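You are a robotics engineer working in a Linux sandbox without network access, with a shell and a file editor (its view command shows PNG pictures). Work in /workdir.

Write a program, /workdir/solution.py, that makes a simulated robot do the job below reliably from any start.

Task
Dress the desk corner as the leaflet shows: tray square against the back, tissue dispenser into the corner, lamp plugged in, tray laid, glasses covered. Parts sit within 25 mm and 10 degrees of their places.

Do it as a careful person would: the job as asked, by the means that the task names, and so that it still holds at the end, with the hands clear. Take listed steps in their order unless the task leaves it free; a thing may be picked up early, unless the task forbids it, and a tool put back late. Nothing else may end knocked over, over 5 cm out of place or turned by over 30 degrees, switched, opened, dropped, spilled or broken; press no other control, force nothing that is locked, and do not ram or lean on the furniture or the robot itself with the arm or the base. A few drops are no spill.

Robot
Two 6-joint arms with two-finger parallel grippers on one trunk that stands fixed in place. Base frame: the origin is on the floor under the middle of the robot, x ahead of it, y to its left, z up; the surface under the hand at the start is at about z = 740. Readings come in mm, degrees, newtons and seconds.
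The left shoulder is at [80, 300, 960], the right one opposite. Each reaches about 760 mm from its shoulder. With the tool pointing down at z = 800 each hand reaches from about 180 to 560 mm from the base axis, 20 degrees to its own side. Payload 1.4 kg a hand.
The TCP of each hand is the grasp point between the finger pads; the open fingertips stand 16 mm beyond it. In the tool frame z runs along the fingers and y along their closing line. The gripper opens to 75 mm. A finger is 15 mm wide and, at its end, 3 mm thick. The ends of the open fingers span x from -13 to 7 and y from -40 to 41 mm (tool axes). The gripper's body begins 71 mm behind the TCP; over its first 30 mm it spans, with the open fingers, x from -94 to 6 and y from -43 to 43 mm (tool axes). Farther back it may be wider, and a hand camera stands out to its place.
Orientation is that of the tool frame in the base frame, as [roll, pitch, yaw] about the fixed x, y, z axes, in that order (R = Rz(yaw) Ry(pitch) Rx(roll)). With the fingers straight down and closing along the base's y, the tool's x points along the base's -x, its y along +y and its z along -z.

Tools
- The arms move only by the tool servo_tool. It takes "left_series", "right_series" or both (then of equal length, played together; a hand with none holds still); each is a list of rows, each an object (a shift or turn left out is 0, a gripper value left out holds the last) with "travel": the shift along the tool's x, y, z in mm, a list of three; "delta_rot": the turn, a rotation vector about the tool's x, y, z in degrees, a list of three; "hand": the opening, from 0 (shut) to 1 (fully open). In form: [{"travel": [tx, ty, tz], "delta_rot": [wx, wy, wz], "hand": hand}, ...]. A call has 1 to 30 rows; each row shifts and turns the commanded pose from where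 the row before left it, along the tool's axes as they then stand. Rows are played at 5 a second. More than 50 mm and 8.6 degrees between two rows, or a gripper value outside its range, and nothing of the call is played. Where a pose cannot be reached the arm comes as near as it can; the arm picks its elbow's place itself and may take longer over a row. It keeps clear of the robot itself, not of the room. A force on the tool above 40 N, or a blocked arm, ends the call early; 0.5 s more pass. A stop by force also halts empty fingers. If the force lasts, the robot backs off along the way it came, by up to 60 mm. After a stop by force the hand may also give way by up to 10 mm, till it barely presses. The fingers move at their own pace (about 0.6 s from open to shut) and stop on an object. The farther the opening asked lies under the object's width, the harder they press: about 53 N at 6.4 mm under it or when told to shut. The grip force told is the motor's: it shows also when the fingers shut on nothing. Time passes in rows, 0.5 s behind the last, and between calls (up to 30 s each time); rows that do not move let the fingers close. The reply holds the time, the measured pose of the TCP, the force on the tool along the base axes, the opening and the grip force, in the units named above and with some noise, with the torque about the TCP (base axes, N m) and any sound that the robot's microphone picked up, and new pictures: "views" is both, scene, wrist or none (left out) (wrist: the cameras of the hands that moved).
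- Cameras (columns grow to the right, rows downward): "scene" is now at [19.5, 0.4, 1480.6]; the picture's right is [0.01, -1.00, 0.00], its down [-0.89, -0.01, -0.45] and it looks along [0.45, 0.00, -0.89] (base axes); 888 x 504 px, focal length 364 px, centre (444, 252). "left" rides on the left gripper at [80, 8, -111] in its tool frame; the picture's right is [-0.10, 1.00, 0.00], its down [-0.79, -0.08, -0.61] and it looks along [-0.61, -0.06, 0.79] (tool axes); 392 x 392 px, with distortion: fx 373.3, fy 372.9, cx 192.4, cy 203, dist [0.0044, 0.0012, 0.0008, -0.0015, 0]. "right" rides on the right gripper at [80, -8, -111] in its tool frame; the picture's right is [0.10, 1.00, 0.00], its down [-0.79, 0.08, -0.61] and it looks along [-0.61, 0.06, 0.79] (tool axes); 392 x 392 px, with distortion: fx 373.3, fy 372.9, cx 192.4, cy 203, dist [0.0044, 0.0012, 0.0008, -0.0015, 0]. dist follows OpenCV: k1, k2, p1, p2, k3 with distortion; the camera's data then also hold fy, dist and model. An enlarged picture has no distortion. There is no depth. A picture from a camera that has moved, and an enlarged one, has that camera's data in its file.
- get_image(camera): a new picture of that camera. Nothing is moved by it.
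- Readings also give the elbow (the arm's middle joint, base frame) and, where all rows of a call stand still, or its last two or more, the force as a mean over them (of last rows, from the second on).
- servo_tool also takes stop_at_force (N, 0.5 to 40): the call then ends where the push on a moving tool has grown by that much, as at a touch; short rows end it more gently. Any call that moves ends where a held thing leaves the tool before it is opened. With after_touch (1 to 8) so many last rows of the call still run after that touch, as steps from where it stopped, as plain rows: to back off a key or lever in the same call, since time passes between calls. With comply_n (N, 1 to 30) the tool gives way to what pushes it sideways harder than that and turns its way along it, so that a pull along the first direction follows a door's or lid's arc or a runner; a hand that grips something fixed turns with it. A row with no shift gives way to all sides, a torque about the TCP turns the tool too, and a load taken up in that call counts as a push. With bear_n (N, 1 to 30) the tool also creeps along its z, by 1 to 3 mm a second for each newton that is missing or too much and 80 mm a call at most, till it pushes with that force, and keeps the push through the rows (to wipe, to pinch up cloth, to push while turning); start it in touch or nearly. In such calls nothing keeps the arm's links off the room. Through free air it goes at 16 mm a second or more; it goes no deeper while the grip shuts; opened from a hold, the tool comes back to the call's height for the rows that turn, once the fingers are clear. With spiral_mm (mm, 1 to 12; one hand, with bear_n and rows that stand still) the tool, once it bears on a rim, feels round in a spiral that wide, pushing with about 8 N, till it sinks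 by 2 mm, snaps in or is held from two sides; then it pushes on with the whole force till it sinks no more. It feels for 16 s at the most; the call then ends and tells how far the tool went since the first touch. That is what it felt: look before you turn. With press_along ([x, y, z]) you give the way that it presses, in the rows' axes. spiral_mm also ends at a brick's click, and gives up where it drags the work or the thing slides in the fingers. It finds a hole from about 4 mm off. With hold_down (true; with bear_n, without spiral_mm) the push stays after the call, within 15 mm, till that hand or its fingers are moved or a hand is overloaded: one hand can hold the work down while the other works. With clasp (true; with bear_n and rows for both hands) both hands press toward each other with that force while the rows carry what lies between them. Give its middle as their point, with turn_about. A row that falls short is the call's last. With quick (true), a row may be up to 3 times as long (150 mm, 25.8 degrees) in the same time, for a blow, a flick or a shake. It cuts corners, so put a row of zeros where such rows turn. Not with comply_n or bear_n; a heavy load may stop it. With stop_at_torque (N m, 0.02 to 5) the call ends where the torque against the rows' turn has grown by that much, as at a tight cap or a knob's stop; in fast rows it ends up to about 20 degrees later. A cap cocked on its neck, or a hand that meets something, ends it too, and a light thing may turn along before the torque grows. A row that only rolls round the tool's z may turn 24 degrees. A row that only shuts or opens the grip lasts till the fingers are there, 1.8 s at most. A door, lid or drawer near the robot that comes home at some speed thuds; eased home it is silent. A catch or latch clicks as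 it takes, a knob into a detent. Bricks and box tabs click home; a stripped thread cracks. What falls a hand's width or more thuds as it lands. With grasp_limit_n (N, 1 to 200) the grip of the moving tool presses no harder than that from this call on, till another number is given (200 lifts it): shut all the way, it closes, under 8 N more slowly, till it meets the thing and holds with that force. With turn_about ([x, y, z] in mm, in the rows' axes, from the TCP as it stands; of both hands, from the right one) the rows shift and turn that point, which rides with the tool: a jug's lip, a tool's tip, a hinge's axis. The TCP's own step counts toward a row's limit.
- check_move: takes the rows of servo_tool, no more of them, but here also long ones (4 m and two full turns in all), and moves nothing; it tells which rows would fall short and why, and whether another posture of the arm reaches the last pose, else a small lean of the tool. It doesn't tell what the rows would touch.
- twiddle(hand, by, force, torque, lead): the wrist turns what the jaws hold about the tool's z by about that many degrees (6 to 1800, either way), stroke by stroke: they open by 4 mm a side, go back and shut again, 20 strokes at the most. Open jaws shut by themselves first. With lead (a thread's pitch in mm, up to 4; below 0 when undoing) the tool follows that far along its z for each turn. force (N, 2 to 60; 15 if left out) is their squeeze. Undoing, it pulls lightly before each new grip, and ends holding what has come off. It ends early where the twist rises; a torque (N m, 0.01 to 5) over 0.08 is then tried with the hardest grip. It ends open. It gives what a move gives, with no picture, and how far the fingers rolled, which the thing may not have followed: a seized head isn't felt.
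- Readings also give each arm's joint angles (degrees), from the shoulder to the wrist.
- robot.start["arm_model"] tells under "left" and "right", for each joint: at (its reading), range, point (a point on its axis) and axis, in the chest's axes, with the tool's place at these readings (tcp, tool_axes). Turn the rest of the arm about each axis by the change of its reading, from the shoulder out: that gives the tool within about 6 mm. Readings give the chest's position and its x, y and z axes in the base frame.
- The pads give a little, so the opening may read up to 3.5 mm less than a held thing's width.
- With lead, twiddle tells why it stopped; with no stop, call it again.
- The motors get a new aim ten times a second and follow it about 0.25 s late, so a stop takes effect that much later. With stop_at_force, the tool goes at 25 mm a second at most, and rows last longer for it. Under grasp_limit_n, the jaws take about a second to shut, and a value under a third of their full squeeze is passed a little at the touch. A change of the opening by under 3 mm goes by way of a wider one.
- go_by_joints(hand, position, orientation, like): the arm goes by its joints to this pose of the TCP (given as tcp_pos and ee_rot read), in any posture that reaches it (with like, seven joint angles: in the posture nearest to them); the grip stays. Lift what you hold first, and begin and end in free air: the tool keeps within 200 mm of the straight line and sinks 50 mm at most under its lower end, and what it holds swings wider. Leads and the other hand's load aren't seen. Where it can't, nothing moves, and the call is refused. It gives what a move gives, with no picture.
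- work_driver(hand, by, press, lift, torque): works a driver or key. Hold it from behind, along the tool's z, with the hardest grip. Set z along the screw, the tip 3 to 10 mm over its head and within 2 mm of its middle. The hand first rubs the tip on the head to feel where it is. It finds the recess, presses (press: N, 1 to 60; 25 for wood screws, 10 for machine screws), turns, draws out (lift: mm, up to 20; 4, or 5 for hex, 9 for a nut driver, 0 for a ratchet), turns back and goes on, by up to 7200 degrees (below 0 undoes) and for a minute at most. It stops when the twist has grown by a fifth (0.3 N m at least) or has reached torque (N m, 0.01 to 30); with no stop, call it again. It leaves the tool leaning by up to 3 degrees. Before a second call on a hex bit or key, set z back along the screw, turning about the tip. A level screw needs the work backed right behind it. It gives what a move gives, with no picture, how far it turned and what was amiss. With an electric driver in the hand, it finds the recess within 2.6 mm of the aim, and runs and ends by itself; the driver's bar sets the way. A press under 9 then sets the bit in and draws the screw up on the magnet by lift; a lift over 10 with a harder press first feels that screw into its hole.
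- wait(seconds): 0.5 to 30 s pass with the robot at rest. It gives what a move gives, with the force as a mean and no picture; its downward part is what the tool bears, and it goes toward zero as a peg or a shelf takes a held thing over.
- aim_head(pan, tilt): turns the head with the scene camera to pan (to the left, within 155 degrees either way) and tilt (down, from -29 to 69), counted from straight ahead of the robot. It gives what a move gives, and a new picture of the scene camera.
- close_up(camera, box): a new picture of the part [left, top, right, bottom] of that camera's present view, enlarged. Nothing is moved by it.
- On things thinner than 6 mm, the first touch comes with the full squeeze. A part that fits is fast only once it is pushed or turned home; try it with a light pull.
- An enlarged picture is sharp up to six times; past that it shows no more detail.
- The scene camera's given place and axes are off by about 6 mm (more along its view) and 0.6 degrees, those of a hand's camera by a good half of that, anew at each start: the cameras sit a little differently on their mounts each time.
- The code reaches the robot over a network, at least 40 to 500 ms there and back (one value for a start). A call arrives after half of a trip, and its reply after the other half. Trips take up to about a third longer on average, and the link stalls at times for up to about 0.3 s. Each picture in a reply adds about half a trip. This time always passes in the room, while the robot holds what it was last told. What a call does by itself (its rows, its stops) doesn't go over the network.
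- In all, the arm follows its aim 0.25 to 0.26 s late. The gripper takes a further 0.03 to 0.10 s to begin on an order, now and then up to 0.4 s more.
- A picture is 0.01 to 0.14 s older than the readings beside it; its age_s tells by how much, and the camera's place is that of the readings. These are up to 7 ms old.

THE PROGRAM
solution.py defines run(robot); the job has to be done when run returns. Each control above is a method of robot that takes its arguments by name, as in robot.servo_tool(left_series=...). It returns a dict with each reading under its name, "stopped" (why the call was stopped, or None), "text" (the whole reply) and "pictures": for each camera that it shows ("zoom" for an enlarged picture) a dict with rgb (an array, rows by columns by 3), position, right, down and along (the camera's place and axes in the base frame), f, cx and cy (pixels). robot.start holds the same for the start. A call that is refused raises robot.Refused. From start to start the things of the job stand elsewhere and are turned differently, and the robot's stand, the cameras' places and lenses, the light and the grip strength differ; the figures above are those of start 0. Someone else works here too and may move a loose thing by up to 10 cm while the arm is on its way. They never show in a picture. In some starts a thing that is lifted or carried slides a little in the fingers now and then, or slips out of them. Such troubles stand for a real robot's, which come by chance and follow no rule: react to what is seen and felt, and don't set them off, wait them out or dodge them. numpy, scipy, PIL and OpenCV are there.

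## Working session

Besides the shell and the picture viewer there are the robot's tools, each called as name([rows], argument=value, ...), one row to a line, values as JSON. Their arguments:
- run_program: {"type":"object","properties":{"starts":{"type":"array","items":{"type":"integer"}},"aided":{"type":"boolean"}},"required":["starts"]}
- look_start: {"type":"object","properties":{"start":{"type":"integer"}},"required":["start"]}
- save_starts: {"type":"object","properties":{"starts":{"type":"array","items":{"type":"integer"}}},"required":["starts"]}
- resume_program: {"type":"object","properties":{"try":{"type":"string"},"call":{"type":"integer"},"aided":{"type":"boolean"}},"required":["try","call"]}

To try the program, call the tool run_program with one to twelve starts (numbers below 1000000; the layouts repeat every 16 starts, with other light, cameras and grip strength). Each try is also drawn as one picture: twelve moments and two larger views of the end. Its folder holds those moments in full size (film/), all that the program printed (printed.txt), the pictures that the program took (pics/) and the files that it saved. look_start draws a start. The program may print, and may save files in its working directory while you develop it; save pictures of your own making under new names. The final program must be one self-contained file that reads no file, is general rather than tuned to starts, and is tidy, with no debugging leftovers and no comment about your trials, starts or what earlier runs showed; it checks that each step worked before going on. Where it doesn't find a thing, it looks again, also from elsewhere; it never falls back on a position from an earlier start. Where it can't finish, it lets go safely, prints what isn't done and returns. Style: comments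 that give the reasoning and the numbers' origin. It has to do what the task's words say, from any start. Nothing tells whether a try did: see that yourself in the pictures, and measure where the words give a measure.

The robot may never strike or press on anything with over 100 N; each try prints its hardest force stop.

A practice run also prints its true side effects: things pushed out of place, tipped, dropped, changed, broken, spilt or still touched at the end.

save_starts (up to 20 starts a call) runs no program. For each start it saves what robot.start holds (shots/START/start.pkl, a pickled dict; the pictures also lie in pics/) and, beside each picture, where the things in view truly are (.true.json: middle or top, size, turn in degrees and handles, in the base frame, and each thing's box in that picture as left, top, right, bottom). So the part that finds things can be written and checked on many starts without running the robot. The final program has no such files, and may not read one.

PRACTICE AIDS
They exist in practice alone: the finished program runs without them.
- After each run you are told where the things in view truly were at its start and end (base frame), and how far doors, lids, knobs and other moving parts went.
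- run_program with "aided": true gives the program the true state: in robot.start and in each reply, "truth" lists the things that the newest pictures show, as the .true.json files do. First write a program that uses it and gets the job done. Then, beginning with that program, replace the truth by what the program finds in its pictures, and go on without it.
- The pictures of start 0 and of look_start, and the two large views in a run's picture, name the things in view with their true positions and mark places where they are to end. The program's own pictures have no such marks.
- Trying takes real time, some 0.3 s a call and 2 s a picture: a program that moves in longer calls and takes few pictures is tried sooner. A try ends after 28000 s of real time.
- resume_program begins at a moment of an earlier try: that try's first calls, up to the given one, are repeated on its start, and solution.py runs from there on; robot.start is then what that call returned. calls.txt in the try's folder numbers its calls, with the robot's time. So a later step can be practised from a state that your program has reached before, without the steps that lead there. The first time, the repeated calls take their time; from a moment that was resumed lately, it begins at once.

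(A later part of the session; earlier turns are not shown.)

```bash
cd /workdir; ls; ls src tmp runs; wc -l src/*; cat src/a_geometry.py src/b_vision.py
```

```text
data
pics
runs
shots
solution.py
src
start0
tmp
runs:
002_start1
003_start1
004_start1
005_start4
006_start0
006_start6
007_start1
007_start10
007_start11
007_start13
007_start14
007_start2
007_start3
007_start4
007_start5
007_start7
007_start8
007_start9
008_start0
009_start3
010_start3
010_start7
011_start3
012_start4
013_start9
014_start9
015_start3
016_start3
017_start3
018_start3
019_start3
020_start3
021_start0
021_start3
022_start1
022_start2
022_start3
022_start4
022_start5
022_start6
023_start1
024_start10
024_start11
024_start12
024_start13
024_start14
024_start15
024_start4
024_start7
024_start8
024_start9

src:
a_geometry.py
b_vision.py
c_things.py
d_kinematics.py
e_arm.py
f_desk.py
g_plan.py
h_task.py

tmp:
a.png
b.png
base0.py
build.py
cams.pkl
chk.py
col.py
dev.py
dev.txt
dims.pkl
e1.py
e2.py
e3.py
e4.py
ed.py
fing.pkl
fing.py
fing2.py
geo.py
hp.pkl
hp.py
kin0.py
km.py
km2.py
l1.py
l2.py
lag.py
lampfit.py
lay.py
leaf.py
m0.png
m1.png
m1.py
m2.png
m3.png
mont.py
off.py
old_a.py
old_b.py
p.py
p1.txt
p2.txt
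plan.py
q.py
s1.py
s2.py
sh.py
t1.py
t2.py
t3.py
t4.py
theld.py
tplan.py
tsurvey.py
v.py
w.py
w2.py
w3.py
x0.py
x1.py
x2.py
x3.py
  183 src/a_geometry.py
  282 src/b_vision.py
  238 src/c_things.py
  115 src/d_kinematics.py
  222 src/e_arm.py
  238 src/f_desk.py
  189 src/g_plan.py
  411 src/h_task.py
 1878 total
"""Dress the desk corner: tray, tissue dispenser, lamp, bottles, remote, tumblers, covers.

The scene camera finds every thing by its colours and fits its outline.  The hand cameras
measure how far each hand truly is from where it is read, and how a thing lies in the fingers.
Grasps and paths are planned against a model of the desk, and each step is checked by a new look.

Lengths are mm, angles radians, poses 4x4 matrices in the base frame.
"""
import math

import cv2
import numpy as np
from scipy.spatial import ConvexHull
from scipy.spatial.transform import Rotation

# ---------------------------------------------------------------------------
# Geometry
# ---------------------------------------------------------------------------
DEG = math.pi / 180
UP = np.array([0.0, 0.0, 1.0])
FAR = 40.0  # gaps wider than this count alike


class Trouble(Exception):
    """A step did not go as planned; the desk has to be looked at anew."""


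def turn(axis, angle):
    """Turn about axis 0, 1 or 2; an array of angles gives an array of poses."""
    c, s = np.cos(angle), np.sin(angle)
    i, j = (axis + 1) % 3, (axis + 2) % 3
    T = np.tile(np.eye(4), np.shape(angle) + (1, 1))
    T[..., i, i], T[..., i, j], T[..., j, i], T[..., j, j] = c, -s, s, c
    return T


def shift(x=0.0, y=0.0, z=0.0):
    p = np.stack(np.broadcast_arrays(x, y, z), -1)
    T = np.tile(np.eye(4), p.shape[:-1] + (1, 1))
    T[..., :3, 3] = p
    return T


def standing(x, y, z, yaw):
    return shift(x, y, z) @ turn(2, yaw)


def twist(v):
    """Pose from three shifts and a rotation vector."""
    v = np.array(v, float)
    T = shift(v[..., 0], v[..., 1], v[..., 2])
    T[..., :3, :3] = Rotation.from_rotvec(v[..., 3:].reshape(-1, 3)).as_matrix().reshape(v.shape[:-1] + (3, 3))
    return T


def twist_of(T):
    return np.concatenate([T[..., :3, 3], Rotation.from_matrix(T[..., :3, :3]).as_rotvec()], -1)


def inv(T):
    return np.linalg.inv(T)


def apply(T, points):
    """Points (n, 3) or one point, carried by one pose or by each of many."""
    points = np.asarray(points, float)
    origin = T[..., None, :3, 3] if points.ndim > 1 else T[..., :3, 3]
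    return points @ np.swapaxes(T[..., :3, :3], -1, -2) + origin


def between(A, B, count):
    """Poses along the straight way from A to B."""
    return A @ twist(np.linspace(0, 1, count)[:, None] * twist_of(inv(A) @ B))


def yaw_of(T):
    return np.arctan2(T[..., 1, 0], T[..., 0, 0])


def tilt_of(T):
    return math.acos(np.clip(T[2, 2], -1, 1))


def wrap(angle, period=2 * math.pi):
    return (angle + period / 2) % period - period / 2


def norm(v):
    return np.linalg.norm(v, axis=-1)


def unit(v):
    return v / np.maximum(norm(v), 1e-9)[..., None]


def grid(*axes):
    """All combinations of the values, one a row."""
    return np.stack(np.meshgrid(*axes, indexing="ij"), -1).reshape(-1, len(axes)).astype(float)


def hand_pose(x, y, z, heading, lean, cant=0.0):
    """Fingers down, then leaned so that they point along the heading, and canted to its left."""
    return standing(x, y, z, heading) @ turn(0, cant) @ turn(1, math.pi - lean)


def heading_of(T):
    return math.atan2(-T[0, 1], T[1, 1])


class Hull:
    """A convex body that blocks the sight, as the half spaces  normal . p <= offset."""

    def __init__(self, normals, offsets):
        self.normals, self.offsets = normals, offsets

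    @staticmethod
    def around(points):
        planes = np.unique(ConvexHull(points).equations.round(5), axis=0)
        return Hull(planes[:, :3], -planes[:, 3])

    def at(self, T):
        normals = self.normals @ T[:3, :3].T
        return Hull(normals, self.offsets + normals @ T[:3, 3])

    def hides(self, eye, points, grow=0.0):
        """Whether the sight lines from the eye to the points pass through the body."""
        room = (self.offsets + grow - self.normals @ eye)[:, None]
        rate = self.normals @ (points - eye).T
        t = room / np.where(np.abs(rate) < 1e-9, 1e-9, rate)
        return np.where(rate < 0, t, 0).max(0) < np.where(rate >= 0, t, 1).min(0, initial=1)


class Solid:
    """A prism over a rectangle with rounded corners; a full radius makes it a cylinder."""

    def __init__(self, hx, hy, z0, z1, radius=0.0, T=np.eye(4)):
        self.shape, self.T, self.back = (hx, hy, z0, z1, radius), T, inv(T)
        corners = apply(T, grid((-hx, hx), (-hy, hy), (z0, z1)))
        self.low, self.high = corners.min(0), corners.max(0)
        a = np.arange(12) * 30 * DEG if radius > 5 else np.arange(4) * 90 * DEG
        c, s = np.cos(a), np.sin(a)
        sides = np.abs(c) * (hx - radius) + np.abs(s) * (hy - radius) + radius
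        self.hull = Hull(np.vstack([np.c_[c, s, 0 * a], UP, -UP]), np.r_[sides, z1, -z0]).at(T)

    def at(self, T):
        return Solid(*self.shape, T @ self.T)

    def distance(self, points):
        """Distance of points from the surface; negative inside."""
        def beyond(a, b):
            return np.hypot(np.maximum(a, 0), np.maximum(b, 0)) + np.minimum(np.maximum(a, b), 0)

        hx, hy, z0, z1, radius = self.shape
        x, y, z = np.moveaxis(apply(self.back, points), -1, 0)
        aside = beyond(np.abs(x) - hx + radius, np.abs(y) - hy + radius) - radius
        return beyond(aside, np.maximum(z0 - z, z - z1))

    def skin(self):
        """Points round its sides, close enough that no board or rim fits between them."""
        hx, hy, z0, z1, radius = self.shape
        rim = rounded(hx, hy, radius, 0, ANY, 18)[:, :3]
        return apply(self.T, np.vstack([rim + z * UP for z in np.linspace(z0, z1, int((z1 - z0) / 50) + 2)]))


def box(x0, x1, y0, y1, z0, z1, radius=0.0):
    return Solid((x1 - x0) / 2, (y1 - y0) / 2, z0, z1, radius, shift((x0 + x1) / 2, (y0 + y1) / 2))


def cylinder(radius, z0, z1):
    return Solid(radius, radius, z0, z1, radius)


def gaps(solids, centres, radii):
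    """For each set of balls (centres: set, ball, xyz) the least gap to any of the solids."""
    flat = centres.reshape(-1, 3)
    reach = FAR + np.max(radii)
    best = np.full(len(flat), reach)
    low, high = flat.min(0, initial=np.inf) - reach, flat.max(0, initial=-np.inf) + reach
    for solid in solids:
        if (solid.low < high).all() and (solid.high > low).all():
            near = np.flatnonzero(((flat > solid.low - reach) & (flat < solid.high + reach)).all(1))
            best[near] = np.minimum(best[near], solid.distance(flat[near]))
    return np.minimum((best.reshape(centres.shape[:2]) - radii).min(1), FAR)


# ---------------------------------------------------------------------------
# Pictures
# ---------------------------------------------------------------------------
# Colours are log ratios to the desk's wood, which takes out the light and the colour cast: ranges
# of brightness, warmth (red over blue) and greenness, set about midway between the materials.
BLACK, PALE, YELLOW, BLUE, GLASS, RED, WOOD = range(7)
COLOUR_RANGES = np.array([[(-9, -0.42), (-0.45, -0.12), (-0.2, 0.2)],
                          [(0.22, 9), (-0.40, -0.02), (-0.1, 0.1)],
                          [(0.0, 9), (0.05, 0.45), (0.02, 0.3)],
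                          [(-9, 9), (-9, -0.60), (-0.3, 0.3)],
                          [(-0.35, 0.35), (-0.40, -0.12), (-0.04, 0.12)],
                          [(-9, 9), (0.25, 9), (-9, -0.12)],
                          [(-0.6, 0.3), (-0.10, 0.10), (-0.06, 0.06)]], np.float32)
COLOUR_SOFTNESS = np.array([0.1, 0.04, 0.025], np.float32)

# What is expected across an edge, going from outside to inside: weights on
# (brightness, warmth) whose sum has to rise there.  ANY takes every step; MILKY is glass, which
# is cooler than the wood and brighter than the tray.
ANY, BRIGHT, DARK, COOL, WARM, MILKY = range(6)
STEP_OF = np.array([[0, 0], [1, 0], [-1, 0], [0, -1], [0, 1], [0.5, -1]], np.float32)


class View:
    """A picture as a pinhole camera at pose T (x right, y down, z ahead)."""

    def __init__(self, picture):
        rgb = np.ascontiguousarray(picture["rgb"])
        # The given centre counts from the picture's edge, not from the first pixel's middle.
        self.f, self.centre = picture["f"], np.array([picture["cx"], picture["cy"]]) - 0.5
        if "dist" in picture:
            K = np.array([[self.f, 0, self.centre[0]], [0, self.f, self.centre[1]], [0, 0, 1]])
            lens = K.copy()
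            lens[1, 1] = picture.get("fy", self.f)
            maps = cv2.initUndistortRectifyMap(lens, np.asarray(picture["dist"], float), None, K,
                                               rgb.shape[1::-1], cv2.CV_32FC1)
            rgb = cv2.remap(rgb, *maps, cv2.INTER_LINEAR, borderMode=cv2.BORDER_REPLICATE)
        self.rgb, self.size = rgb, np.array(rgb.shape[1::-1])
        self.T = shift(*picture["position"])
        axes = np.array([picture[k] for k in ("right", "down", "along")]).T
        self.T[:3, :3] = Rotation.from_matrix(axes).as_matrix()
        self.screens = []  # hulls in the camera's own frame, such as the fingers
        # The offset of 25 grey levels keeps the grain of dark parts from counting as colour.
        smooth = cv2.GaussianBlur(rgb.astype(np.float32), (0, 0), 0.8) + 25
        mix = np.array([[1 / 3, 1 / 3, 1 / 3], [1, 0, -1], [-0.5, 1, -0.5]], np.float32)
        self.shade = cv2.GaussianBlur(cv2.transform(np.log(smooth), mix), (0, 0), 0.7)
        grey = cv2.transform(smooth, mix[:1])
        # Edges are sought in the root of the brightness, where the grain is about even.
        self.relief = np.dstack([2 * np.sqrt(grey / np.median(grey[::4, ::4])), 2 * self.shade[..., 1]])
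        self.wood, self.colour_maps = None, {}

    @property
    def eye(self):
        return self.T[:3, 3]

    def local(self, points):
        return (np.asarray(points, float) - self.eye) @ self.T[:3, :3]

    def project(self, points):
        p = self.local(points)
        return self.centre + self.f * p[..., :2] / np.maximum(p[..., 2:], 1.0)

    def sees(self, points, hulls=()):
        """Which points are in the picture and not behind a hull."""
        (u, v), (width, height) = self.project(points).T, self.size
        seen = (u > 2) & (u < width - 3) & (v > 2) & (v < height - 3) & (self.local(points)[:, 2] > 30)
        for hull in list(hulls) + [screen.at(self.T) for screen in self.screens]:
            seen[seen] = ~hull.hides(self.eye, points[seen])
        return seen

    def colour(self, colour):
        """For each pixel, from -1 to 1, whether it has that colour."""
        if colour not in self.colour_maps:
            inside = [np.minimum(shade - low, high - shade) / soft for shade, (low, high), soft in
                      zip(cv2.split(self.shade), COLOUR_RANGES[colour] + self.wood[:, None], COLOUR_SOFTNESS)]
            self.colour_maps[colour] = np.clip(np.minimum.reduce(inside), -1, 1)
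        return self.colour_maps[colour]


def sample(image, pixels, border=cv2.BORDER_REPLICATE):
    flat = np.asarray(pixels, np.float32).reshape(-1, 2)
    rows = np.resize(flat, (len(flat) // 4096 + 1, min(len(flat) + 1, 4096), 2))  # remap limits each side
    values = cv2.remap(image, rows, None, cv2.INTER_LINEAR, borderMode=border)
    return values.reshape((-1,) + image.shape[2:])[:len(flat)].reshape(pixels.shape[:-1] + image.shape[2:])


def spots(points, colour, weight):
    """Colour samples (place, colour, weight); a negative weight stands for 'not this colour'."""
    points = np.atleast_2d(points)[:, :3]
    return np.c_[points, np.full(len(points), colour), np.full(len(points), weight / len(points))]


def colour_scores(view, samples, poses):
    """For each pose, the weighted sum of how well the samples' colours match."""
    rows = (inv(view.T) @ poses)[:, :3].transpose(1, 0, 2).astype(np.float32, order="C")
    score = np.zeros(len(poses))
    for colour in np.unique(samples[:, 3]).astype(int):
        group = samples[samples[:, 3] == colour].astype(np.float32)
        x, y, z = rows @ np.c_[group[:, :3], np.ones(len(group), np.float32)].T
        scale = view.f / np.maximum(z, 1)
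        pixels = np.stack([x * scale + float(view.centre[0]), y * scale + float(view.centre[1])], -1)
        score += sample(view.colour(colour), pixels, cv2.BORDER_CONSTANT) @ group[:, 4]
    return score


# ---------------------------------------------------------------------------
# Outlines, and fitting them to a picture
# ---------------------------------------------------------------------------
def edges(points, along, inward, kind):
    """Edge samples, one row each: place, direction, the way to the inside, expected step."""
    return np.hstack([points, np.broadcast_to(along, points.shape), np.broadcast_to(inward, points.shape),
                      np.full((len(points), 1), kind)])


def placed(T, E):
    R = T[:3, :3].T
    return np.hstack([apply(T, E[:, :3]), E[:, 3:6] @ R, E[:, 6:9] @ R, E[:, 9:]])


def line(a, b, inward, kind, count):
    a, b = np.asarray(a, float), np.asarray(b, float)
    t = (np.arange(count)[:, None] + 0.5) / count
    return edges(a + t * (b - a), unit(b - a), inward, kind)


def ring(r, z, kind, count=32, start=0.0, span=2 * math.pi, ry=None):
    a = start + (np.arange(count) + 0.5) * span / count
    c, s, zero, ry = np.cos(a), np.sin(a), np.zeros(count), r if ry is None else ry
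    return edges(np.c_[r * c, ry * s, zero + z], unit(np.c_[-r * s, ry * c, zero]), -np.c_[c, s, zero], kind)


def rounded(hx, hy, radius, z, kind, spacing):
    """A level rectangle with rounded corners."""
    parts = []
    for k in range(4):
        a, b = (hx, hy) if k % 2 == 0 else (hy, hx)
        side = line((a, radius - b, z), (a, b - radius, z), (-1, 0, 0), kind, math.ceil(2 * (b - radius) / spacing))
        bend = ring(radius, z, kind, int(1.6 * radius / spacing) + 1, 0, math.pi / 2)[:None if radius else 0]
        parts.append(placed(turn(2, k * math.pi / 2), np.vstack([side, placed(shift(a - radius, b - radius), bend)])))
    return np.vstack(parts)


def flanks(r0, z0, r1, z1, eye, kind, count):
    """The two outline edges of an upright cone as the eye sees them."""
    slope = (r1 - r0) / (z1 - z0)
    half = math.acos(np.clip((r0 + slope * (eye[2] - z0)) / max(norm(eye[:2]), 1), -1, 1))
    parts = []
    for a in (math.atan2(eye[1], eye[0]) + half, math.atan2(eye[1], eye[0]) - half):
        c, s = math.cos(a), math.sin(a)
        parts.append(line((r0 * c, r0 * s, z0), (r1 * c, r1 * s, z1), (-c, -s, 0), kind, count))
    return np.vstack(parts)


def arc(r, z, eye, kind, near=True, count=12, span=140 * DEG):
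    """The part of a level circle on the eye's side, or on the far side."""
    return ring(r, z, kind, count, math.atan2(eye[1], eye[0]) - span / 2 + (0 if near else math.pi), span)


def block(low, high, radius, eye, kind, spacing):
    """The outline of a box with rounded edges as the eye sees it."""
    low, high = np.asarray(low, float), np.asarray(high, float)
    parts = [np.zeros((0, 10))]
    for axis, si, sj in grid(range(3), (-1, 1), (-1, 1)).astype(int):
        i, j = (axis + 1) % 3, (axis + 2) % 3
        core, out = np.zeros(3), np.zeros(3)
        core[i] = high[i] - radius if si > 0 else low[i] + radius
        core[j] = high[j] - radius if sj > 0 else low[j] + radius
        di, dj = si * (eye[i] - core[i]) - radius, sj * (eye[j] - core[j]) - radius
        if (di > 0) != (dj > 0):  # one of the two faces is turned to the eye, the other away
            out[i], out[j] = si * abs(dj), sj * abs(di)
            a, b = core + radius * unit(out), core + radius * unit(out)
            a[axis], b[axis] = low[axis] + radius + 1, high[axis] - radius - 1
            parts.append(line(a, b, -unit(out), kind, int((high[axis] - low[axis]) / spacing) + 2))
    return np.vstack(parts)


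def in_picture(view, E):
    """Pixels of edge samples, and their normals there, pointing inward."""
    pixels = view.project(E[:, :3])
    along = unit(view.project(E[:, :3] + E[:, 3:6]) - pixels)
    normal = np.c_[-along[:, 1], along[:, 0]]
    side = ((view.project(E[:, :3] + E[:, 6:9]) - pixels) * normal).sum(1)
    return pixels, normal * np.where(side < 0, -1, 1)[:, None]


def strength(steps, kinds):
    """How strongly steps in (brightness, warmth) speak for edges of these kinds."""
    size = norm(steps)
    return np.where(kinds == ANY, size, np.clip(2 * (steps * STEP_OF[kinds]).sum(-1), 0, size))


def seek_edges(view, pixels, normal, kinds, reach):
    """Offset along each normal of the best step within reach (pixels), and its clarity from 0 to 1."""
    t = np.arange(-math.ceil(reach) - 2, math.ceil(reach) + 3)
    along = np.c_[normal[:, 1], -normal[:, 0]]
    across = pixels[:, None] + t[:, None] * normal[:, None]
    profile = np.mean([sample(view.relief, across + k * along[:, None]) for k in (-3, -1.5, 0, 1.5, 3)], axis=0)
    power = strength(profile[:, 2:] - profile[:, :-2], kinds[:, None])
    before, here, after, t = power[:, :-2], power[:, 1:-1], power[:, 2:], t[2:-2]
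    # Among clear steps the nearest should win rather than the hardest, hence the root.
    merit = np.where((here >= before) & (here > after), np.sqrt(here), 0) * np.exp(-0.7 * (t / reach) ** 2)
    n, k = np.arange(len(pixels)), merit.argmax(1)
    before, here, after = before[n, k], here[n, k], after[n, k]
    offset = t[k] + np.clip(0.5 * (before - after) / np.minimum(before - 2 * here + after, -1e-6), -0.5, 0.5)
    return offset, np.where(merit[n, k] > 0, np.clip((here - 0.02) / 0.06, 0, 1), 0)  # grain alone gives 0.02


class Guess:
    """An uncertain pose: base @ twist(root @ u), where u is expected to be about 1 in size.

    For a body, outline(eye) gives its edges and hulls are what may hide them.  A fit leaves u,
    its covariance, the number of edge samples in sight and the share of them that agreed.
    """

    def __init__(self, base, root, outline=None, hulls=()):
        self.base, self.root = base, np.diag(root) if np.ndim(root) == 1 else root
        self.outline, self.hulls = outline, hulls
        self.u, self.covariance, self.seen, self.share = np.zeros(6), np.eye(6), 0, 0.0

    @property
    def T(self):
        return self.base @ twist(self.root @ self.u)

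    def edges_in(self, view):
        T = self.T
        E = placed(T, self.outline(apply(inv(T), view.eye)))
        return E[view.sees(E[:, :3], self.hulls)]

    def rates(self, points, gradients):
        """How a measure with these gradients at these points changes with u."""
        T = self.T
        along = gradients @ T[:3, :3]
        return np.c_[along, np.cross(apply(inv(T), points), along)] @ self.root


def fit_outlines(view, carrier, mount, bodies, reaches):
    """Adjust the camera's carrier and the bodies till the outlines lie on the picture's edges.

    reaches are the search ranges of the rounds, in pixels.  Returns the samples that agreed.
    """
    guesses = [carrier] + bodies
    for reach in reaches:
        view.T = carrier.T @ mount
        parts = [body.edges_in(view) for body in bodies]
        owner = np.repeat(np.arange(len(bodies)), [len(part) for part in parts])
        E = np.vstack(parts)
        pixels, normal = in_picture(view, E)
        miss, clarity = seek_edges(view, pixels, normal, E[:, 9].astype(int), reach)
        p = view.local(E[:, :3])
        gradients = (np.c_[normal, -(normal * p[:, :2]).sum(1) / p[:, 2]] * view.f / p[:, 2:]) @ view.T[:3, :3].T
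        J = np.hstack([-carrier.rates(E[:, :3], gradients)]
                      + [body.rates(E[:, :3], gradients) * (owner == k)[:, None] for k, body in enumerate(bodies)])
        u = np.concatenate([guess.u for guess in guesses])
        step = np.zeros(len(u))
        for scale in np.maximum(reach * np.array([1, 0.6, 0.4, 0.3]), 0.8):  # ever stricter with stray edges
            weight = clarity / (1 + ((miss - J @ step) / scale) ** 2) ** 2 / max(1.0, reach / 3) ** 2
            covariance = inv(J.T @ (J * weight[:, None]) + np.eye(len(u)))
            step = covariance @ (J.T @ (weight * miss) - u)
        agreed = clarity * (np.abs(miss - J @ step) < 1.5)
        for k, guess in enumerate(guesses):
            own, mine = slice(6 * k, 6 * k + 6), agreed[owner == k - 1] if k else agreed
            guess.u, guess.covariance = u[own] + step[own], covariance[own, own]
            guess.seen, guess.share = len(mine), mine.sum() / max(len(mine), 1)
    view.T = carrier.T @ mount
    return agreed.sum()


def rough_aims(view, E, span, count):
    """The best few turns of the camera, within span about each axis, that bring edges near E."""
    start, found = view.T, []
    offsets = grid(*[np.arange(-view.f * span, view.f * span, 3.0)] * 2)
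    for roll in np.arange(-span, span + 1e-6, 1.5 * DEG):
        view.T = start @ turn(2, roll)
        pixels, normal = in_picture(view, E)
        trial = pixels + offsets[:, None]
        steps = sample(view.relief, trial + 2.5 * normal) - sample(view.relief, trial - 2.5 * normal)
        score = np.minimum(strength(steps, E[:, 9].astype(int)), 0.3).mean(1)
        du, dv = offsets[score.argmax()] / view.f
        found.append((score.max(), view.T @ twist([0, 0, 0, dv, -du, 0])))
    view.T = start
    return [T for _, T in sorted(found, key=lambda item: -item[0])[:count]]
```

```bash
cd /workdir; cat src/c_things.py src/d_kinematics.py
```

```text
# ---------------------------------------------------------------------------
# The things.  Sizes were measured in calibrated close-ups; each frame stands on the thing's foot.
# ---------------------------------------------------------------------------
DESK_Z = 740.0
DESK_AREA = (-370, 350, -660, 778)  # x and y ranges of the desk top, from the foot of the socket
ROBOT_BODY = box(-300, 162, -430, 430, 600, 860)
OPEN = 75.0
PINCH = np.array([1.0, 0, 8])  # the middle of the fingers' ends, in the tool frame
LEANS = (-24, -12, 0, 12, 24, 36, 46)  # beyond this the hand camera comes down to the fingertips' height


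def disc(r, z):
    return np.vstack([ring(r, z, ANY, 8), ring(r / 2, z, ANY, 4)])


class Grasp:
    """A way to hold a thing: the tool's pose in the thing's frame, and what the fingers do."""

    def __init__(self, point, heading, lean, size, opening, penalty=0.0, final=True, cant=0):
        T = hand_pose(*point, heading * DEG, lean * DEG, cant * DEG) @ shift(*-PINCH)
        tips = apply(T, [(x, y, z) for x, z in ((6.5, 15.5), (-12, 8)) for y in (-opening / 2, opening / 2)])
        self.T = shift(0, 0, max(2.5 - tips[:, 2].min(), 0)) @ T  # the fingertips stay off the desk
        self.size, self.opening = size, opening  # the opening that it holds at, and that it comes with
        self.penalty, self.final = penalty + (lean / 60) ** 2, final  # final: fit for the last move

    def fits(self, width):
        return -6 < width - self.size < 4  # the pads give by up to 3.5 mm


class Thing:
    """Something on the desk: how it looks, its bulk, and where it is believed to be."""

    period = 2 * math.pi  # the turn after which it looks the same; 0 if it is round
    step, yaws = 4, [0]  # the spacing of the places that a search tries, and the turns
    variants = (0,)  # turns that the colours can hardly tell apart
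    anchor = (0, 0, 0), PALE  # a telling point on it and that point's colour, to narrow the search
    allowance = 25  # mm that it may be off its place
    squeeze, weight, lifted = 30, 1.0, True  # the grip's force and its weight in newtons; whether it is carried
    # How far it may shift and turn in a grip: ahead, along the closing line, up; then about these.
    play = (3, 0.5, 3, 0.5 * DEG, 4 * DEG, 0.7 * DEG)

    def __init__(self):
        self.T, self.doubt, self.homes = None, 0.0, []  # homes: the poses in which it may belong
        self.skin = np.vstack([solid.skin() for solid in self.solids])

    def solids_at(self, T):
        return [solid.at(T) for solid in self.solids]

    def hulls(self):
        return [solid.hull.at(self.T) for solid in self.solids]

    def guess(self, T, doubt, hulls):
        """It stands flat, so only its place and, unless it is round, its turn are in doubt."""
        reach = norm(self.skin[:, :2]).max()
        return Guess(T, [doubt, doubt, 0.2, 0, 0, doubt / reach if self.period else 0], self.outline, hulls)


class Corner(Thing):
    """The back board and the side board; the origin is on the desk under the socket."""

    name, anchor = "desk corner", ((-9.5, 0, 84.5), PALE)
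    variants = (0, -4 * DEG, 4 * DEG, -8 * DEG, 8 * DEG)
    FACE = shift(-9.5, 0, 84.5) @ turn(1, -90 * DEG)  # on the socket's face, z out of it
    solids = [box(0, 20, -210, 410, 0, 165.4), box(-140, 20, 390, 410, 0, 165.4), box(-9.5, 0, -41.5, 41.5, 43, 126)]
    samples = np.vstack([spots(apply(FACE, ring(20, 0, ANY, 12)[:, :3]), PALE, 1),
                         spots(apply(FACE, ring(34, 0, ANY, 12)[:, :3]), BLACK, 1),
                         spots(grid([0], (-60, 60), (60, 83, 106)), WOOD, 1)])

    def outline(self, eye):
        h = 165.4
        holes = [placed(shift(12), ring(3.7, 0, DARK, 10))] + [placed(shift(-8, y), ring(2.9, 0, DARK, 10))
                                                               for y in (-9.5, 9.5)]
        E = np.vstack([line((0, -210, h), (0, 390, h), (1, 0, 0), BRIGHT, 40),
                       line((0, -210, 0), (0, 390, 0), (0, 0, 1), DARK, 20),
                       line((0, -210, 0), (0, -210, h), (0, 1, 0), DARK, 14),
                       line((-140, 390, h), (0, 390, h), (0, 1, 0), BRIGHT, 12),
                       line((-140, 390, 0), (0, 390, 0), (0, 1, 0), DARK, 6),
                       placed(self.FACE, np.vstack([ring(25.6, 0, BRIGHT)] + holes)),
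                       block((-9.5, -41.1, 43.4), (0, 41.1, 125.6), 1, eye, DARK, norm(eye) / 60)])
        hidden = [solid.hull.hides(eye, E[:, :3], -2) for solid in self.solids]
        return E[~np.any(hidden, axis=0)]


class Leaflet(Thing):
    """An A3 sheet that leans back on a stand."""

    name, anchor = "leaflet", ((-96, -150, 20), PALE)
    step, yaws = 7, np.arange(-30, 31, 2) * DEG  # it faces the reader
    FACE = shift(-24, 0, 138) @ turn(1, -58.6 * DEG)
    solids = [Solid(160, 210, -8, 0, T=FACE), box(-20, 97, -210, 210, 0, 135)]
    samples = np.vstack([spots(apply(FACE, rounded(140, 202, 0, 0, ANY, 40)[:, :3]), PALE, 1),
                         spots(apply(FACE, rounded(162, 224, 0, 0, ANY, 40)[:, :3]), PALE, -0.3)])

    def outline(self, eye):
        return placed(self.FACE, rounded(148.5, 210, 0, 0, BRIGHT, 15))


class Tray(Thing):
    name, period, anchor = "tray", math.pi, ((0, 0, 3), BLACK)
    step, yaws = 8, np.arange(0, 180, 4) * DEG
    FLOOR = 4.0
    bulk = Solid(133.5, 164, 0, 18, 24)
    solids = ([box(x - 7, x + 7, -156, 156, 0, 18, 6) for x in (-126.5, 126.5)]
              + [box(-126, 126, y - 7, y + 7, 0, 18, 6) for y in (-157, 157)])
    # Too large to lift by one rim, it is slid by it.  From a rim's middle it slews least.
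    # The grip is high, on the lip: lower down, the sloping wall would cant the hand.
    squeeze, lifted, play = 25, False, (3, 1, 0.3, 0, 0, 3 * DEG)
    DRAG = 1.3  # its friction on the desk, in newtons
    grasps = [Grasp(apply(turn(2, side * 90 * DEG), ((129, 159.5)[side % 2], along, 16.5)), side * 90 + heading, lean,
                    11.5, 36, (along / 90) ** 2)
              for side in range(4) for along in (0, -45, 45, -90, 90) for heading in (-90, 90) for lean in LEANS[:-1]]
    samples = np.vstack([spots(rounded(124, 155, 20, 15, ANY, 45), BLACK, 1),
                         spots(rounded(146, 177, 30, 17, ANY, 45), BLACK, -1)])

    def hulls(self):
        return [Solid(125, 156, 0, 1, 24).hull.at(self.T)] + super().hulls()

    def outline(self, eye):
        E = rounded(130, 160.5, 20.5, 14.5, DARK, 12)  # the middle of its round lip
        out = unit(np.cross(E[:, 3:6], eye - E[:, :3]))
        E[:, :3] -= 3.5 * out * np.sign((out * E[:, 6:9]).sum(1))[:, None]
        return E


class Dispenser(Thing):
    name, period, anchor = "tissue dispenser", math.pi, ((0, 0, 58), PALE)
    step, yaws = 6, np.arange(0, 180, 5) * DEG
    solids = [Solid(114, 54, 0, 58, 3)]
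    # Too wide for the jaws, it is held by spreading the fingertips in its slot, above the tissues.
    squeeze, weight, play = 200, 2.0, (3, 1, 2, 1 * DEG, 3 * DEG, 2 * DEG)
    grasps = [Grasp((0, 0, 57.5), heading, lean, 25.6, 0) for heading in (0, 180) for lean in LEANS[:-1]]
    samples = np.vstack([spots(rounded(106, 46, 0, 58, ANY, 25), PALE, 1),
                         spots(rounded(126, 66, 0, 58, ANY, 25), PALE, -0.6)])

    def outline(self, eye):
        return np.vstack([block((-114, -54, 0), (114, 54, 58), 3.6, eye, BRIGHT, 10), ring(65.5, 58, DARK, ry=18.3)])


class Lamp(Thing):
    """Upright, the pins along x."""

    name, anchor = "lamp", ((0, 0, 62), PALE)
    step, yaws = 3, np.arange(0, 360, 15) * DEG
    variants = (0, -15 * DEG, 15 * DEG)
    solids = [Solid(14, 21, 0, 62, 4), box(-27, -14, -15, 15, 23, 55, 6), box(14, 30, -12, 12, 20, 46)]
    PINS, TIPS = 16.0, np.array([30.0, 0, 30])  # the pins' length, and the point amid their tips
    # Held in line with its pins, so that plugging doesn't twist it in the fingers.
    squeeze, weight, play = 200, 0.5, (2, 0.5, 3, 0.5 * DEG, 0.7 * DEG, 0.5 * DEG)
    grasps = ([Grasp((0, 0, 42), heading, lean, 42, 62, final=False) for heading in (0, 180) for lean in LEANS[:-1]]
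              + [Grasp((0, 0, 32), 0, lean, 42, 62) for lean in (46, 52)])
    samples = np.vstack([spots(grid((-8, 0, 8), (-15, 0, 15), [62]), PALE, 1),
                         spots(grid([-20], (-6, 0, 6), (36, 44)), YELLOW, 1),
                         spots(grid([24], (-14, 0, 14), [62]), PALE, -0.4),
                         spots(ring(52, 31, ANY, 10), PALE, -0.4)])

    def outline(self, eye):
        # The dome is half an ellipsoid: a ball's outline, squeezed.
        middle, half = np.array([-14, 0, 39]), np.array([13, 16.7, 16.7])
        toward = unit((eye - middle) / half)
        ball = ring(1, 1 / norm((eye - middle) / half), ANY, 32)
        side = unit(np.cross(toward, (1, 0, 0.01)))
        axes = np.array([side, np.cross(toward, side), toward]) * half
        dome = edges(middle + ball[:, :3] @ axes, unit(ball[:, 3:6] @ axes), unit(ball[:, 6:9] @ axes), ANY)
        parts = [dome[dome[:, 0] < -14.5]]
        for y, z, r in ((0, 43, 3.1), (-9.5, 23, 2.4), (9.5, 23, 2.4)):
            out = unit(np.cross((1, 0, 0), eye - (22, y, z)))
            parts += [line((17, y, z) + k * r * out, (28, y, z) + k * r * out, -k * out, ANY, 3) for k in (-1, 1)]
        E = np.vstack(parts + [block((-14, -21.25, -0.3), (14, 21.25, 62.4), 5, eye, ANY, 4)])
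        return E[~np.any([solid.hull.hides(eye, E[:, :3], -3) for solid in self.solids[:2]], axis=0)]


class Bottle(Thing):
    name, period, anchor = "bottle", 0, ((0, 0, 130), BLUE)
    solids = [cylinder(25, 0, 102), cylinder(19, 102, 113), cylinder(14, 113, 137)]
    weight = 2.2
    grasps = ([Grasp((0, 0, 82), 0, lean, 49, OPEN) for lean in LEANS + (56,)]
              + [Grasp((0, 0, 128), 0, lean, 27.6, 55, 1.5) for lean in LEANS + (56,)])
    # Samples of round things have x toward the eye.
    samples = np.vstack([spots(disc(10, 137), BLUE, 1), spots(ring(28, 132, ANY, 8), BLUE, -0.5),
                         spots(ring(24.7, 62, ANY, 5, -0.8, 1.6), PALE, 0.3),
                         spots(ring(24.7, 45, ANY, 5, -0.8, 1.6), BLUE, 0.3)])

    def outline(self, eye):
        return np.vstack([arc(13.8, 137, eye, COOL, False), arc(13.8, 122, eye, COOL), arc(22.5, 0, eye, MILKY),
                          flanks(13.8, 123, 13.8, 136, eye, COOL, 3), flanks(24.7, 10, 24.7, 80, eye, MILKY, 10),
                          arc(24.7, 75.5, eye, DARK), arc(24.7, 49.6, eye, BRIGHT), arc(24.7, 40.2, eye, COOL)])


class Remote(Thing):
    """Keys up, x toward the red power key."""

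    name, anchor = "remote", ((77.2, 12, 19), RED)
    step, yaws = 2.5, np.arange(0, 360, 4) * DEG
    solids = [Solid(88, 21, 0, 19, 4)]
    # Narrow openings and grips near an end get it away from a board; a canted hand reaches farther.
    grasps = [Grasp((x, 0, 0), heading, lean, 42, opening, (x / 45) ** 2 + (opening < 60) + abs(cant) / 3, cant=cant)
              for x in (0, -30, 30, -60, 60) for heading in (0, 180) for lean in LEANS
              for opening, cant in ((62, 0), (52, 0), (54, -10), (54, 10))]
    # Its keys still tell it where it lies black on the black tray.
    samples = np.vstack([spots(grid((-80, -60, -50, 0, 14, 27), (-13, 13), [18]), BLACK, 1),
                         spots(rounded(104, 40, 0, 10, ANY, 30), BLACK, -0.4), spots((14.4, 0, 19), BLACK, -0.5),
                         spots((77.2, 12, 19), RED, 0.5), spots((-36.7, 13.8, 19), RED, 0.3)])

    def outline(self, eye):
        keys = [placed(shift(x, y), rounded(hx, hy, 0, 19, kind, 4)) for x, y, hx, hy, kind in
                ((14.4, 0, 6.2, 5.8, BRIGHT), (77.2, 12, 4.3, 4.8, WARM), (-36.7, 13.8, 3.8, 3.8, WARM),
                 (-36.7, -4.4, 3.8, 3.8, WARM))]
        return np.vstack([block((-88, -21, 0), (88, 21, 18), 5, eye, DARK, 10)] + keys)


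class Tumbler(Thing):
    name, period, anchor = "tumbler", 0, ((0, 0, 41), GLASS)
    solids = [cylinder(27, 41, 82), cylinder(25.2, 0, 41)]
    squeeze = 15
    grasps = [Grasp((0, 0, 58), 0, lean, 52, OPEN) for lean in LEANS + (56,)]
    samples = np.vstack([spots(np.vstack([disc(18, z) for z in (2, 41, 80)]), GLASS, 1),
                         spots(grid([0], (-36, 36), (0, 27, 54, 82)), GLASS, -0.6),
                         spots(ring(33, 0, ANY, 4, -1, 2), GLASS, -0.3),
                         spots(ring(36, 82, ANY, 4, math.pi - 1, 2), GLASS, -0.3)])

    def outline(self, eye):
        return np.vstack([arc(26.9, 82, eye, MILKY, False, 16), arc(23.4, 0, eye, MILKY, True, 16),
                          flanks(23.4, 0, 26.9, 82, eye, MILKY, 12)])


class Cover(Thing):
    name, period, anchor = "cover", 0, ((0, 0, 17), PALE)
    solids = [cylinder(30.5, 0, 17)]
    SEAT = 66.5  # its foot's height over that of the glass that it covers
    squeeze, weight, allowance = 5, 0.0, 15  # it is only paper
    grasps = [Grasp((0, 0, 0), 0, lean, 60, OPEN) for lean in LEANS]
    samples = np.vstack([spots(disc(26.5, 17), PALE, 1), spots(ring(42, 10, ANY, 12), PALE, -1)])

    def outline(self, eye):
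        return np.vstack([ring(23.8, 17, DARK), arc(29.3, 17, eye, MILKY, False, 16), arc(30.3, 0, eye, MILKY, True, 16),
                          flanks(30.3, 1, 30.3, 15, eye, MILKY, 3)])


# ---------------------------------------------------------------------------
# The arms' kinematics and bulk
# ---------------------------------------------------------------------------
# Joints here: shoulder yaw, shoulder, elbow, wrist pitch, wrist yaw, roll.  Link lengths and
# ranges are those of robot.start["arm_model"], with the zero where the arm points straight up.
SIDES = {"left": 1, "right": -1}
UPPER_ARM, FOREARM, WRIST, TOOL = 264.0, np.array([-60.0, 0, 245]), 73.8, np.array([44.0, 0, 166.5])
ELBOW_STRAIGHT = math.atan2(-FOREARM[0], FOREARM[2])
JOINT_LOW = np.array([-148, -88, 14, -88, -88, -118]) * DEG
JOINT_HIGH = np.array([148, 118, 175, 88, 88, 118]) * DEG
JOINT_AXES = (2, 1, 1, 1, 0, 2)
STIFFNESS = np.array([80, 80, 80, 10, 10, 10])  # N m a radian: torque readings against command offsets
NO_LOAD = np.zeros(3), np.zeros(3)  # a load is a force in the base frame and its point in the tool frame


def link_frames(side, q):
    """Poses of the arm's foot, of its links and, last, of the tool."""
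    q = np.moveaxis(np.asarray(q, float), -1, 0)
    frames = [shift(60, 300 * SIDES[side], 960)]
    for axis, angle, link in zip(JOINT_AXES, q,
                                 ((20, 0, 0), (0, 0, UPPER_ARM), FOREARM, (0, 0, WRIST), (0, 0, 0), TOOL)):
        frames.append(frames[-1] @ turn(axis, angle) @ shift(*link))
    return frames


def tool_at(side, q):
    return link_frames(side, q)[-1]


def joints_for(side, T):
    """Joint angles for tool poses, and the least angle left to a limit (below 0: out of reach)."""
    wrist = apply(T, -TOOL) - (60, 300 * SIDES[side], 960)
    yaw = np.arctan2(wrist[..., 1], wrist[..., 0])
    R = turn(2, -yaw) @ T
    pitch = np.arctan2(R[..., 0, 2], R[..., 2, 2]) % (2 * math.pi)
    out = norm(wrist[..., :2]) - 20 - WRIST * np.sin(pitch)
    up = wrist[..., 2] - WRIST * np.cos(pitch)
    fore = norm(FOREARM)
    cosine = (out ** 2 + up ** 2 - UPPER_ARM ** 2 - fore ** 2) / (2 * UPPER_ARM * fore)
    bend = np.arccos(np.clip(cosine, -1, 1))
    shoulder = np.arctan2(out, up) - np.arctan2(fore * np.sin(bend), UPPER_ARM + fore * np.cos(bend))
    elbow = bend + ELBOW_STRAIGHT
    q = np.stack([yaw, shoulder, elbow, pitch - shoulder - elbow,
                  -np.arcsin(np.clip(R[..., 1, 2], -1, 1)), np.arctan2(R[..., 1, 0], R[..., 1, 1])], -1)
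    # The last 16 degrees of the elbow add only 5 mm of reach, less than the readings are off.
    slack = np.minimum(np.minimum(q - JOINT_LOW, JOINT_HIGH - q).min(-1), bend - 16 * DEG)
    return q, np.where(np.abs(cosine) > 1, -1.0, slack)


# Balls (x, y, z, radius) in the tool frame.  A finger's y counts from its pad; its wedge shape
# was measured in hand camera pictures, the gripper's body is as the robot's data give it.
FINGER_BALLS = np.array([(3, 1.5, 13, 3), (-3, 1.5, 11, 3), (-10, 1.5, 7, 3), (2, 3, 1, 4), (-14, 2, 0, 3),
                         (2, 4, -12, 4.5), (-12, 3, -12, 4), (-26, 2, -12, 3), (-1, 8, -28, 8), (-20, 5, -28, 6),
                         (-40, 3, -28, 4), (-4, 12, -48, 11), (-28, 9, -48, 10), (-55, 6, -48, 7),
                         (-8, 16, -66, 13), (-40, 12, -68, 11), (-74, 8, -68, 10)])
BODY_BALLS = np.array([(x, y, -88, 18) for x in (-78, -44, -10) for y in (-27, 0, 27)]
                      + [(-44, 0, z, 35) for z in (-120, -145, -170)]
                      + [(x, 0, -140, 12) for x in (5, 30, 55, 75)])
CAMERA_BALL = np.array([87, 8, -120, 20])
# What each arm has to avoid of the robot: its body, the head's pole and the other arm's foot.
ROBOT_PARTS = {side: [ROBOT_BODY, box(-90, 30, -50, 50, 860, 1550, 40),
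                      box(-20, 140, -300 * sign - 80, -300 * sign + 80, 860, 1300, 60)] for side, sign in SIDES.items()}


def hand_balls(side, width):
    finger = FINGER_BALLS + (0, width / 2, 0, 0)
    return np.vstack([finger, finger * (1, -1, 1, 1), BODY_BALLS, CAMERA_BALL * (1, SIDES[side], 1, 1)])


def joint_torques(frames, force, point):
    """Torque (N m) about each joint of a force at a point."""
    return np.stack([(np.cross(point - frame[..., :3, 3], force) * frame[..., :3, axis]).sum(-1) / 1000
                     for frame, axis in zip(frames, JOINT_AXES)], -1)


def load_torques(frames, load):
    return joint_torques(frames, load[0], apply(frames[6], load[1]))


def gravity_torques(frames):
    """Torque of the links' weight; each weight is an estimate, borne by so many joints."""
    at = [frame[..., :3, 3] for frame in frames]
    links = [(11.8, (at[1] + at[2]) / 2, 2), (9.8, (at[2] + at[3]) / 2, 3), (8.3, at[4], 4),
             (6.9, apply(frames[5], 70 * UP), 5)]
    return sum(joint_torques(frames, -weight * UP, point) * (np.arange(6) < count) for weight, point, count in links)


# The true hand is not where the motors say.  The gap is modelled as small shifts (axes 0 to 2) and
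# turns (3 to 5) in the link frames: (frame, axis, typical size).  The last six terms stand for what
# the others miss; they hold only near the posture in which they were seen.  SAG and GIVE are the
# unread turn of each joint for one N m of the arm's weight and of a load.  All of these come from
# comparing readings with hand camera poses.
ERROR_TERMS = [(0, 0, 8.5), (0, 1, 3.5), (0, 2, 2), (0, 3, 0.3 * DEG), (0, 4, 1 * DEG), (0, 5, 0.45 * DEG),
               (1, 2, 0.4), (1, 3, 0.2 * DEG), (1, 4, 0.4 * DEG), (2, 2, 0.6), (2, 4, 0.3 * DEG), (2, 5, 0.4 * DEG),
               (3, 4, 1.8 * DEG), (4, 0, 1.2), (4, 3, 1.3 * DEG), (5, 5, 2.4 * DEG),
               *[(6, axis, 0.9) for axis in range(3)], *[(6, axis, 0.25 * DEG) for axis in range(3, 6)]]
SAG = np.array([0.053, 0.053, 0.144, 0.32, 0.3, 0.3]) * DEG
GIVE = np.array([0.17, 0.056, 0.056, 0.05, 0.05, 0.05]) * DEG


def error_rates(side, q, load):
    """The tool's twist for one typical size of each error term, and the twist from the sag."""
    frames = link_frames(side, q)
    back = inv(frames[6])
    seen_from_tool = [back @ frame for frame in frames]

    def rate(frame, axis):
        way, origin = seen_from_tool[frame][..., :3, axis % 3], seen_from_tool[frame][..., :3, 3]
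        return np.concatenate([way, 0 * way] if axis < 3 else [np.cross(origin, way), way], -1)

    give = SAG * gravity_torques(frames) + GIVE * load_torques(frames, load)
    sag = sum(rate(joint, 3 + axis) * give[..., joint, None] for joint, axis in enumerate(JOINT_AXES))
    return np.stack([0.2 * sag] + [size * rate(frame, axis) for frame, axis, size in ERROR_TERMS], -1), sag
```

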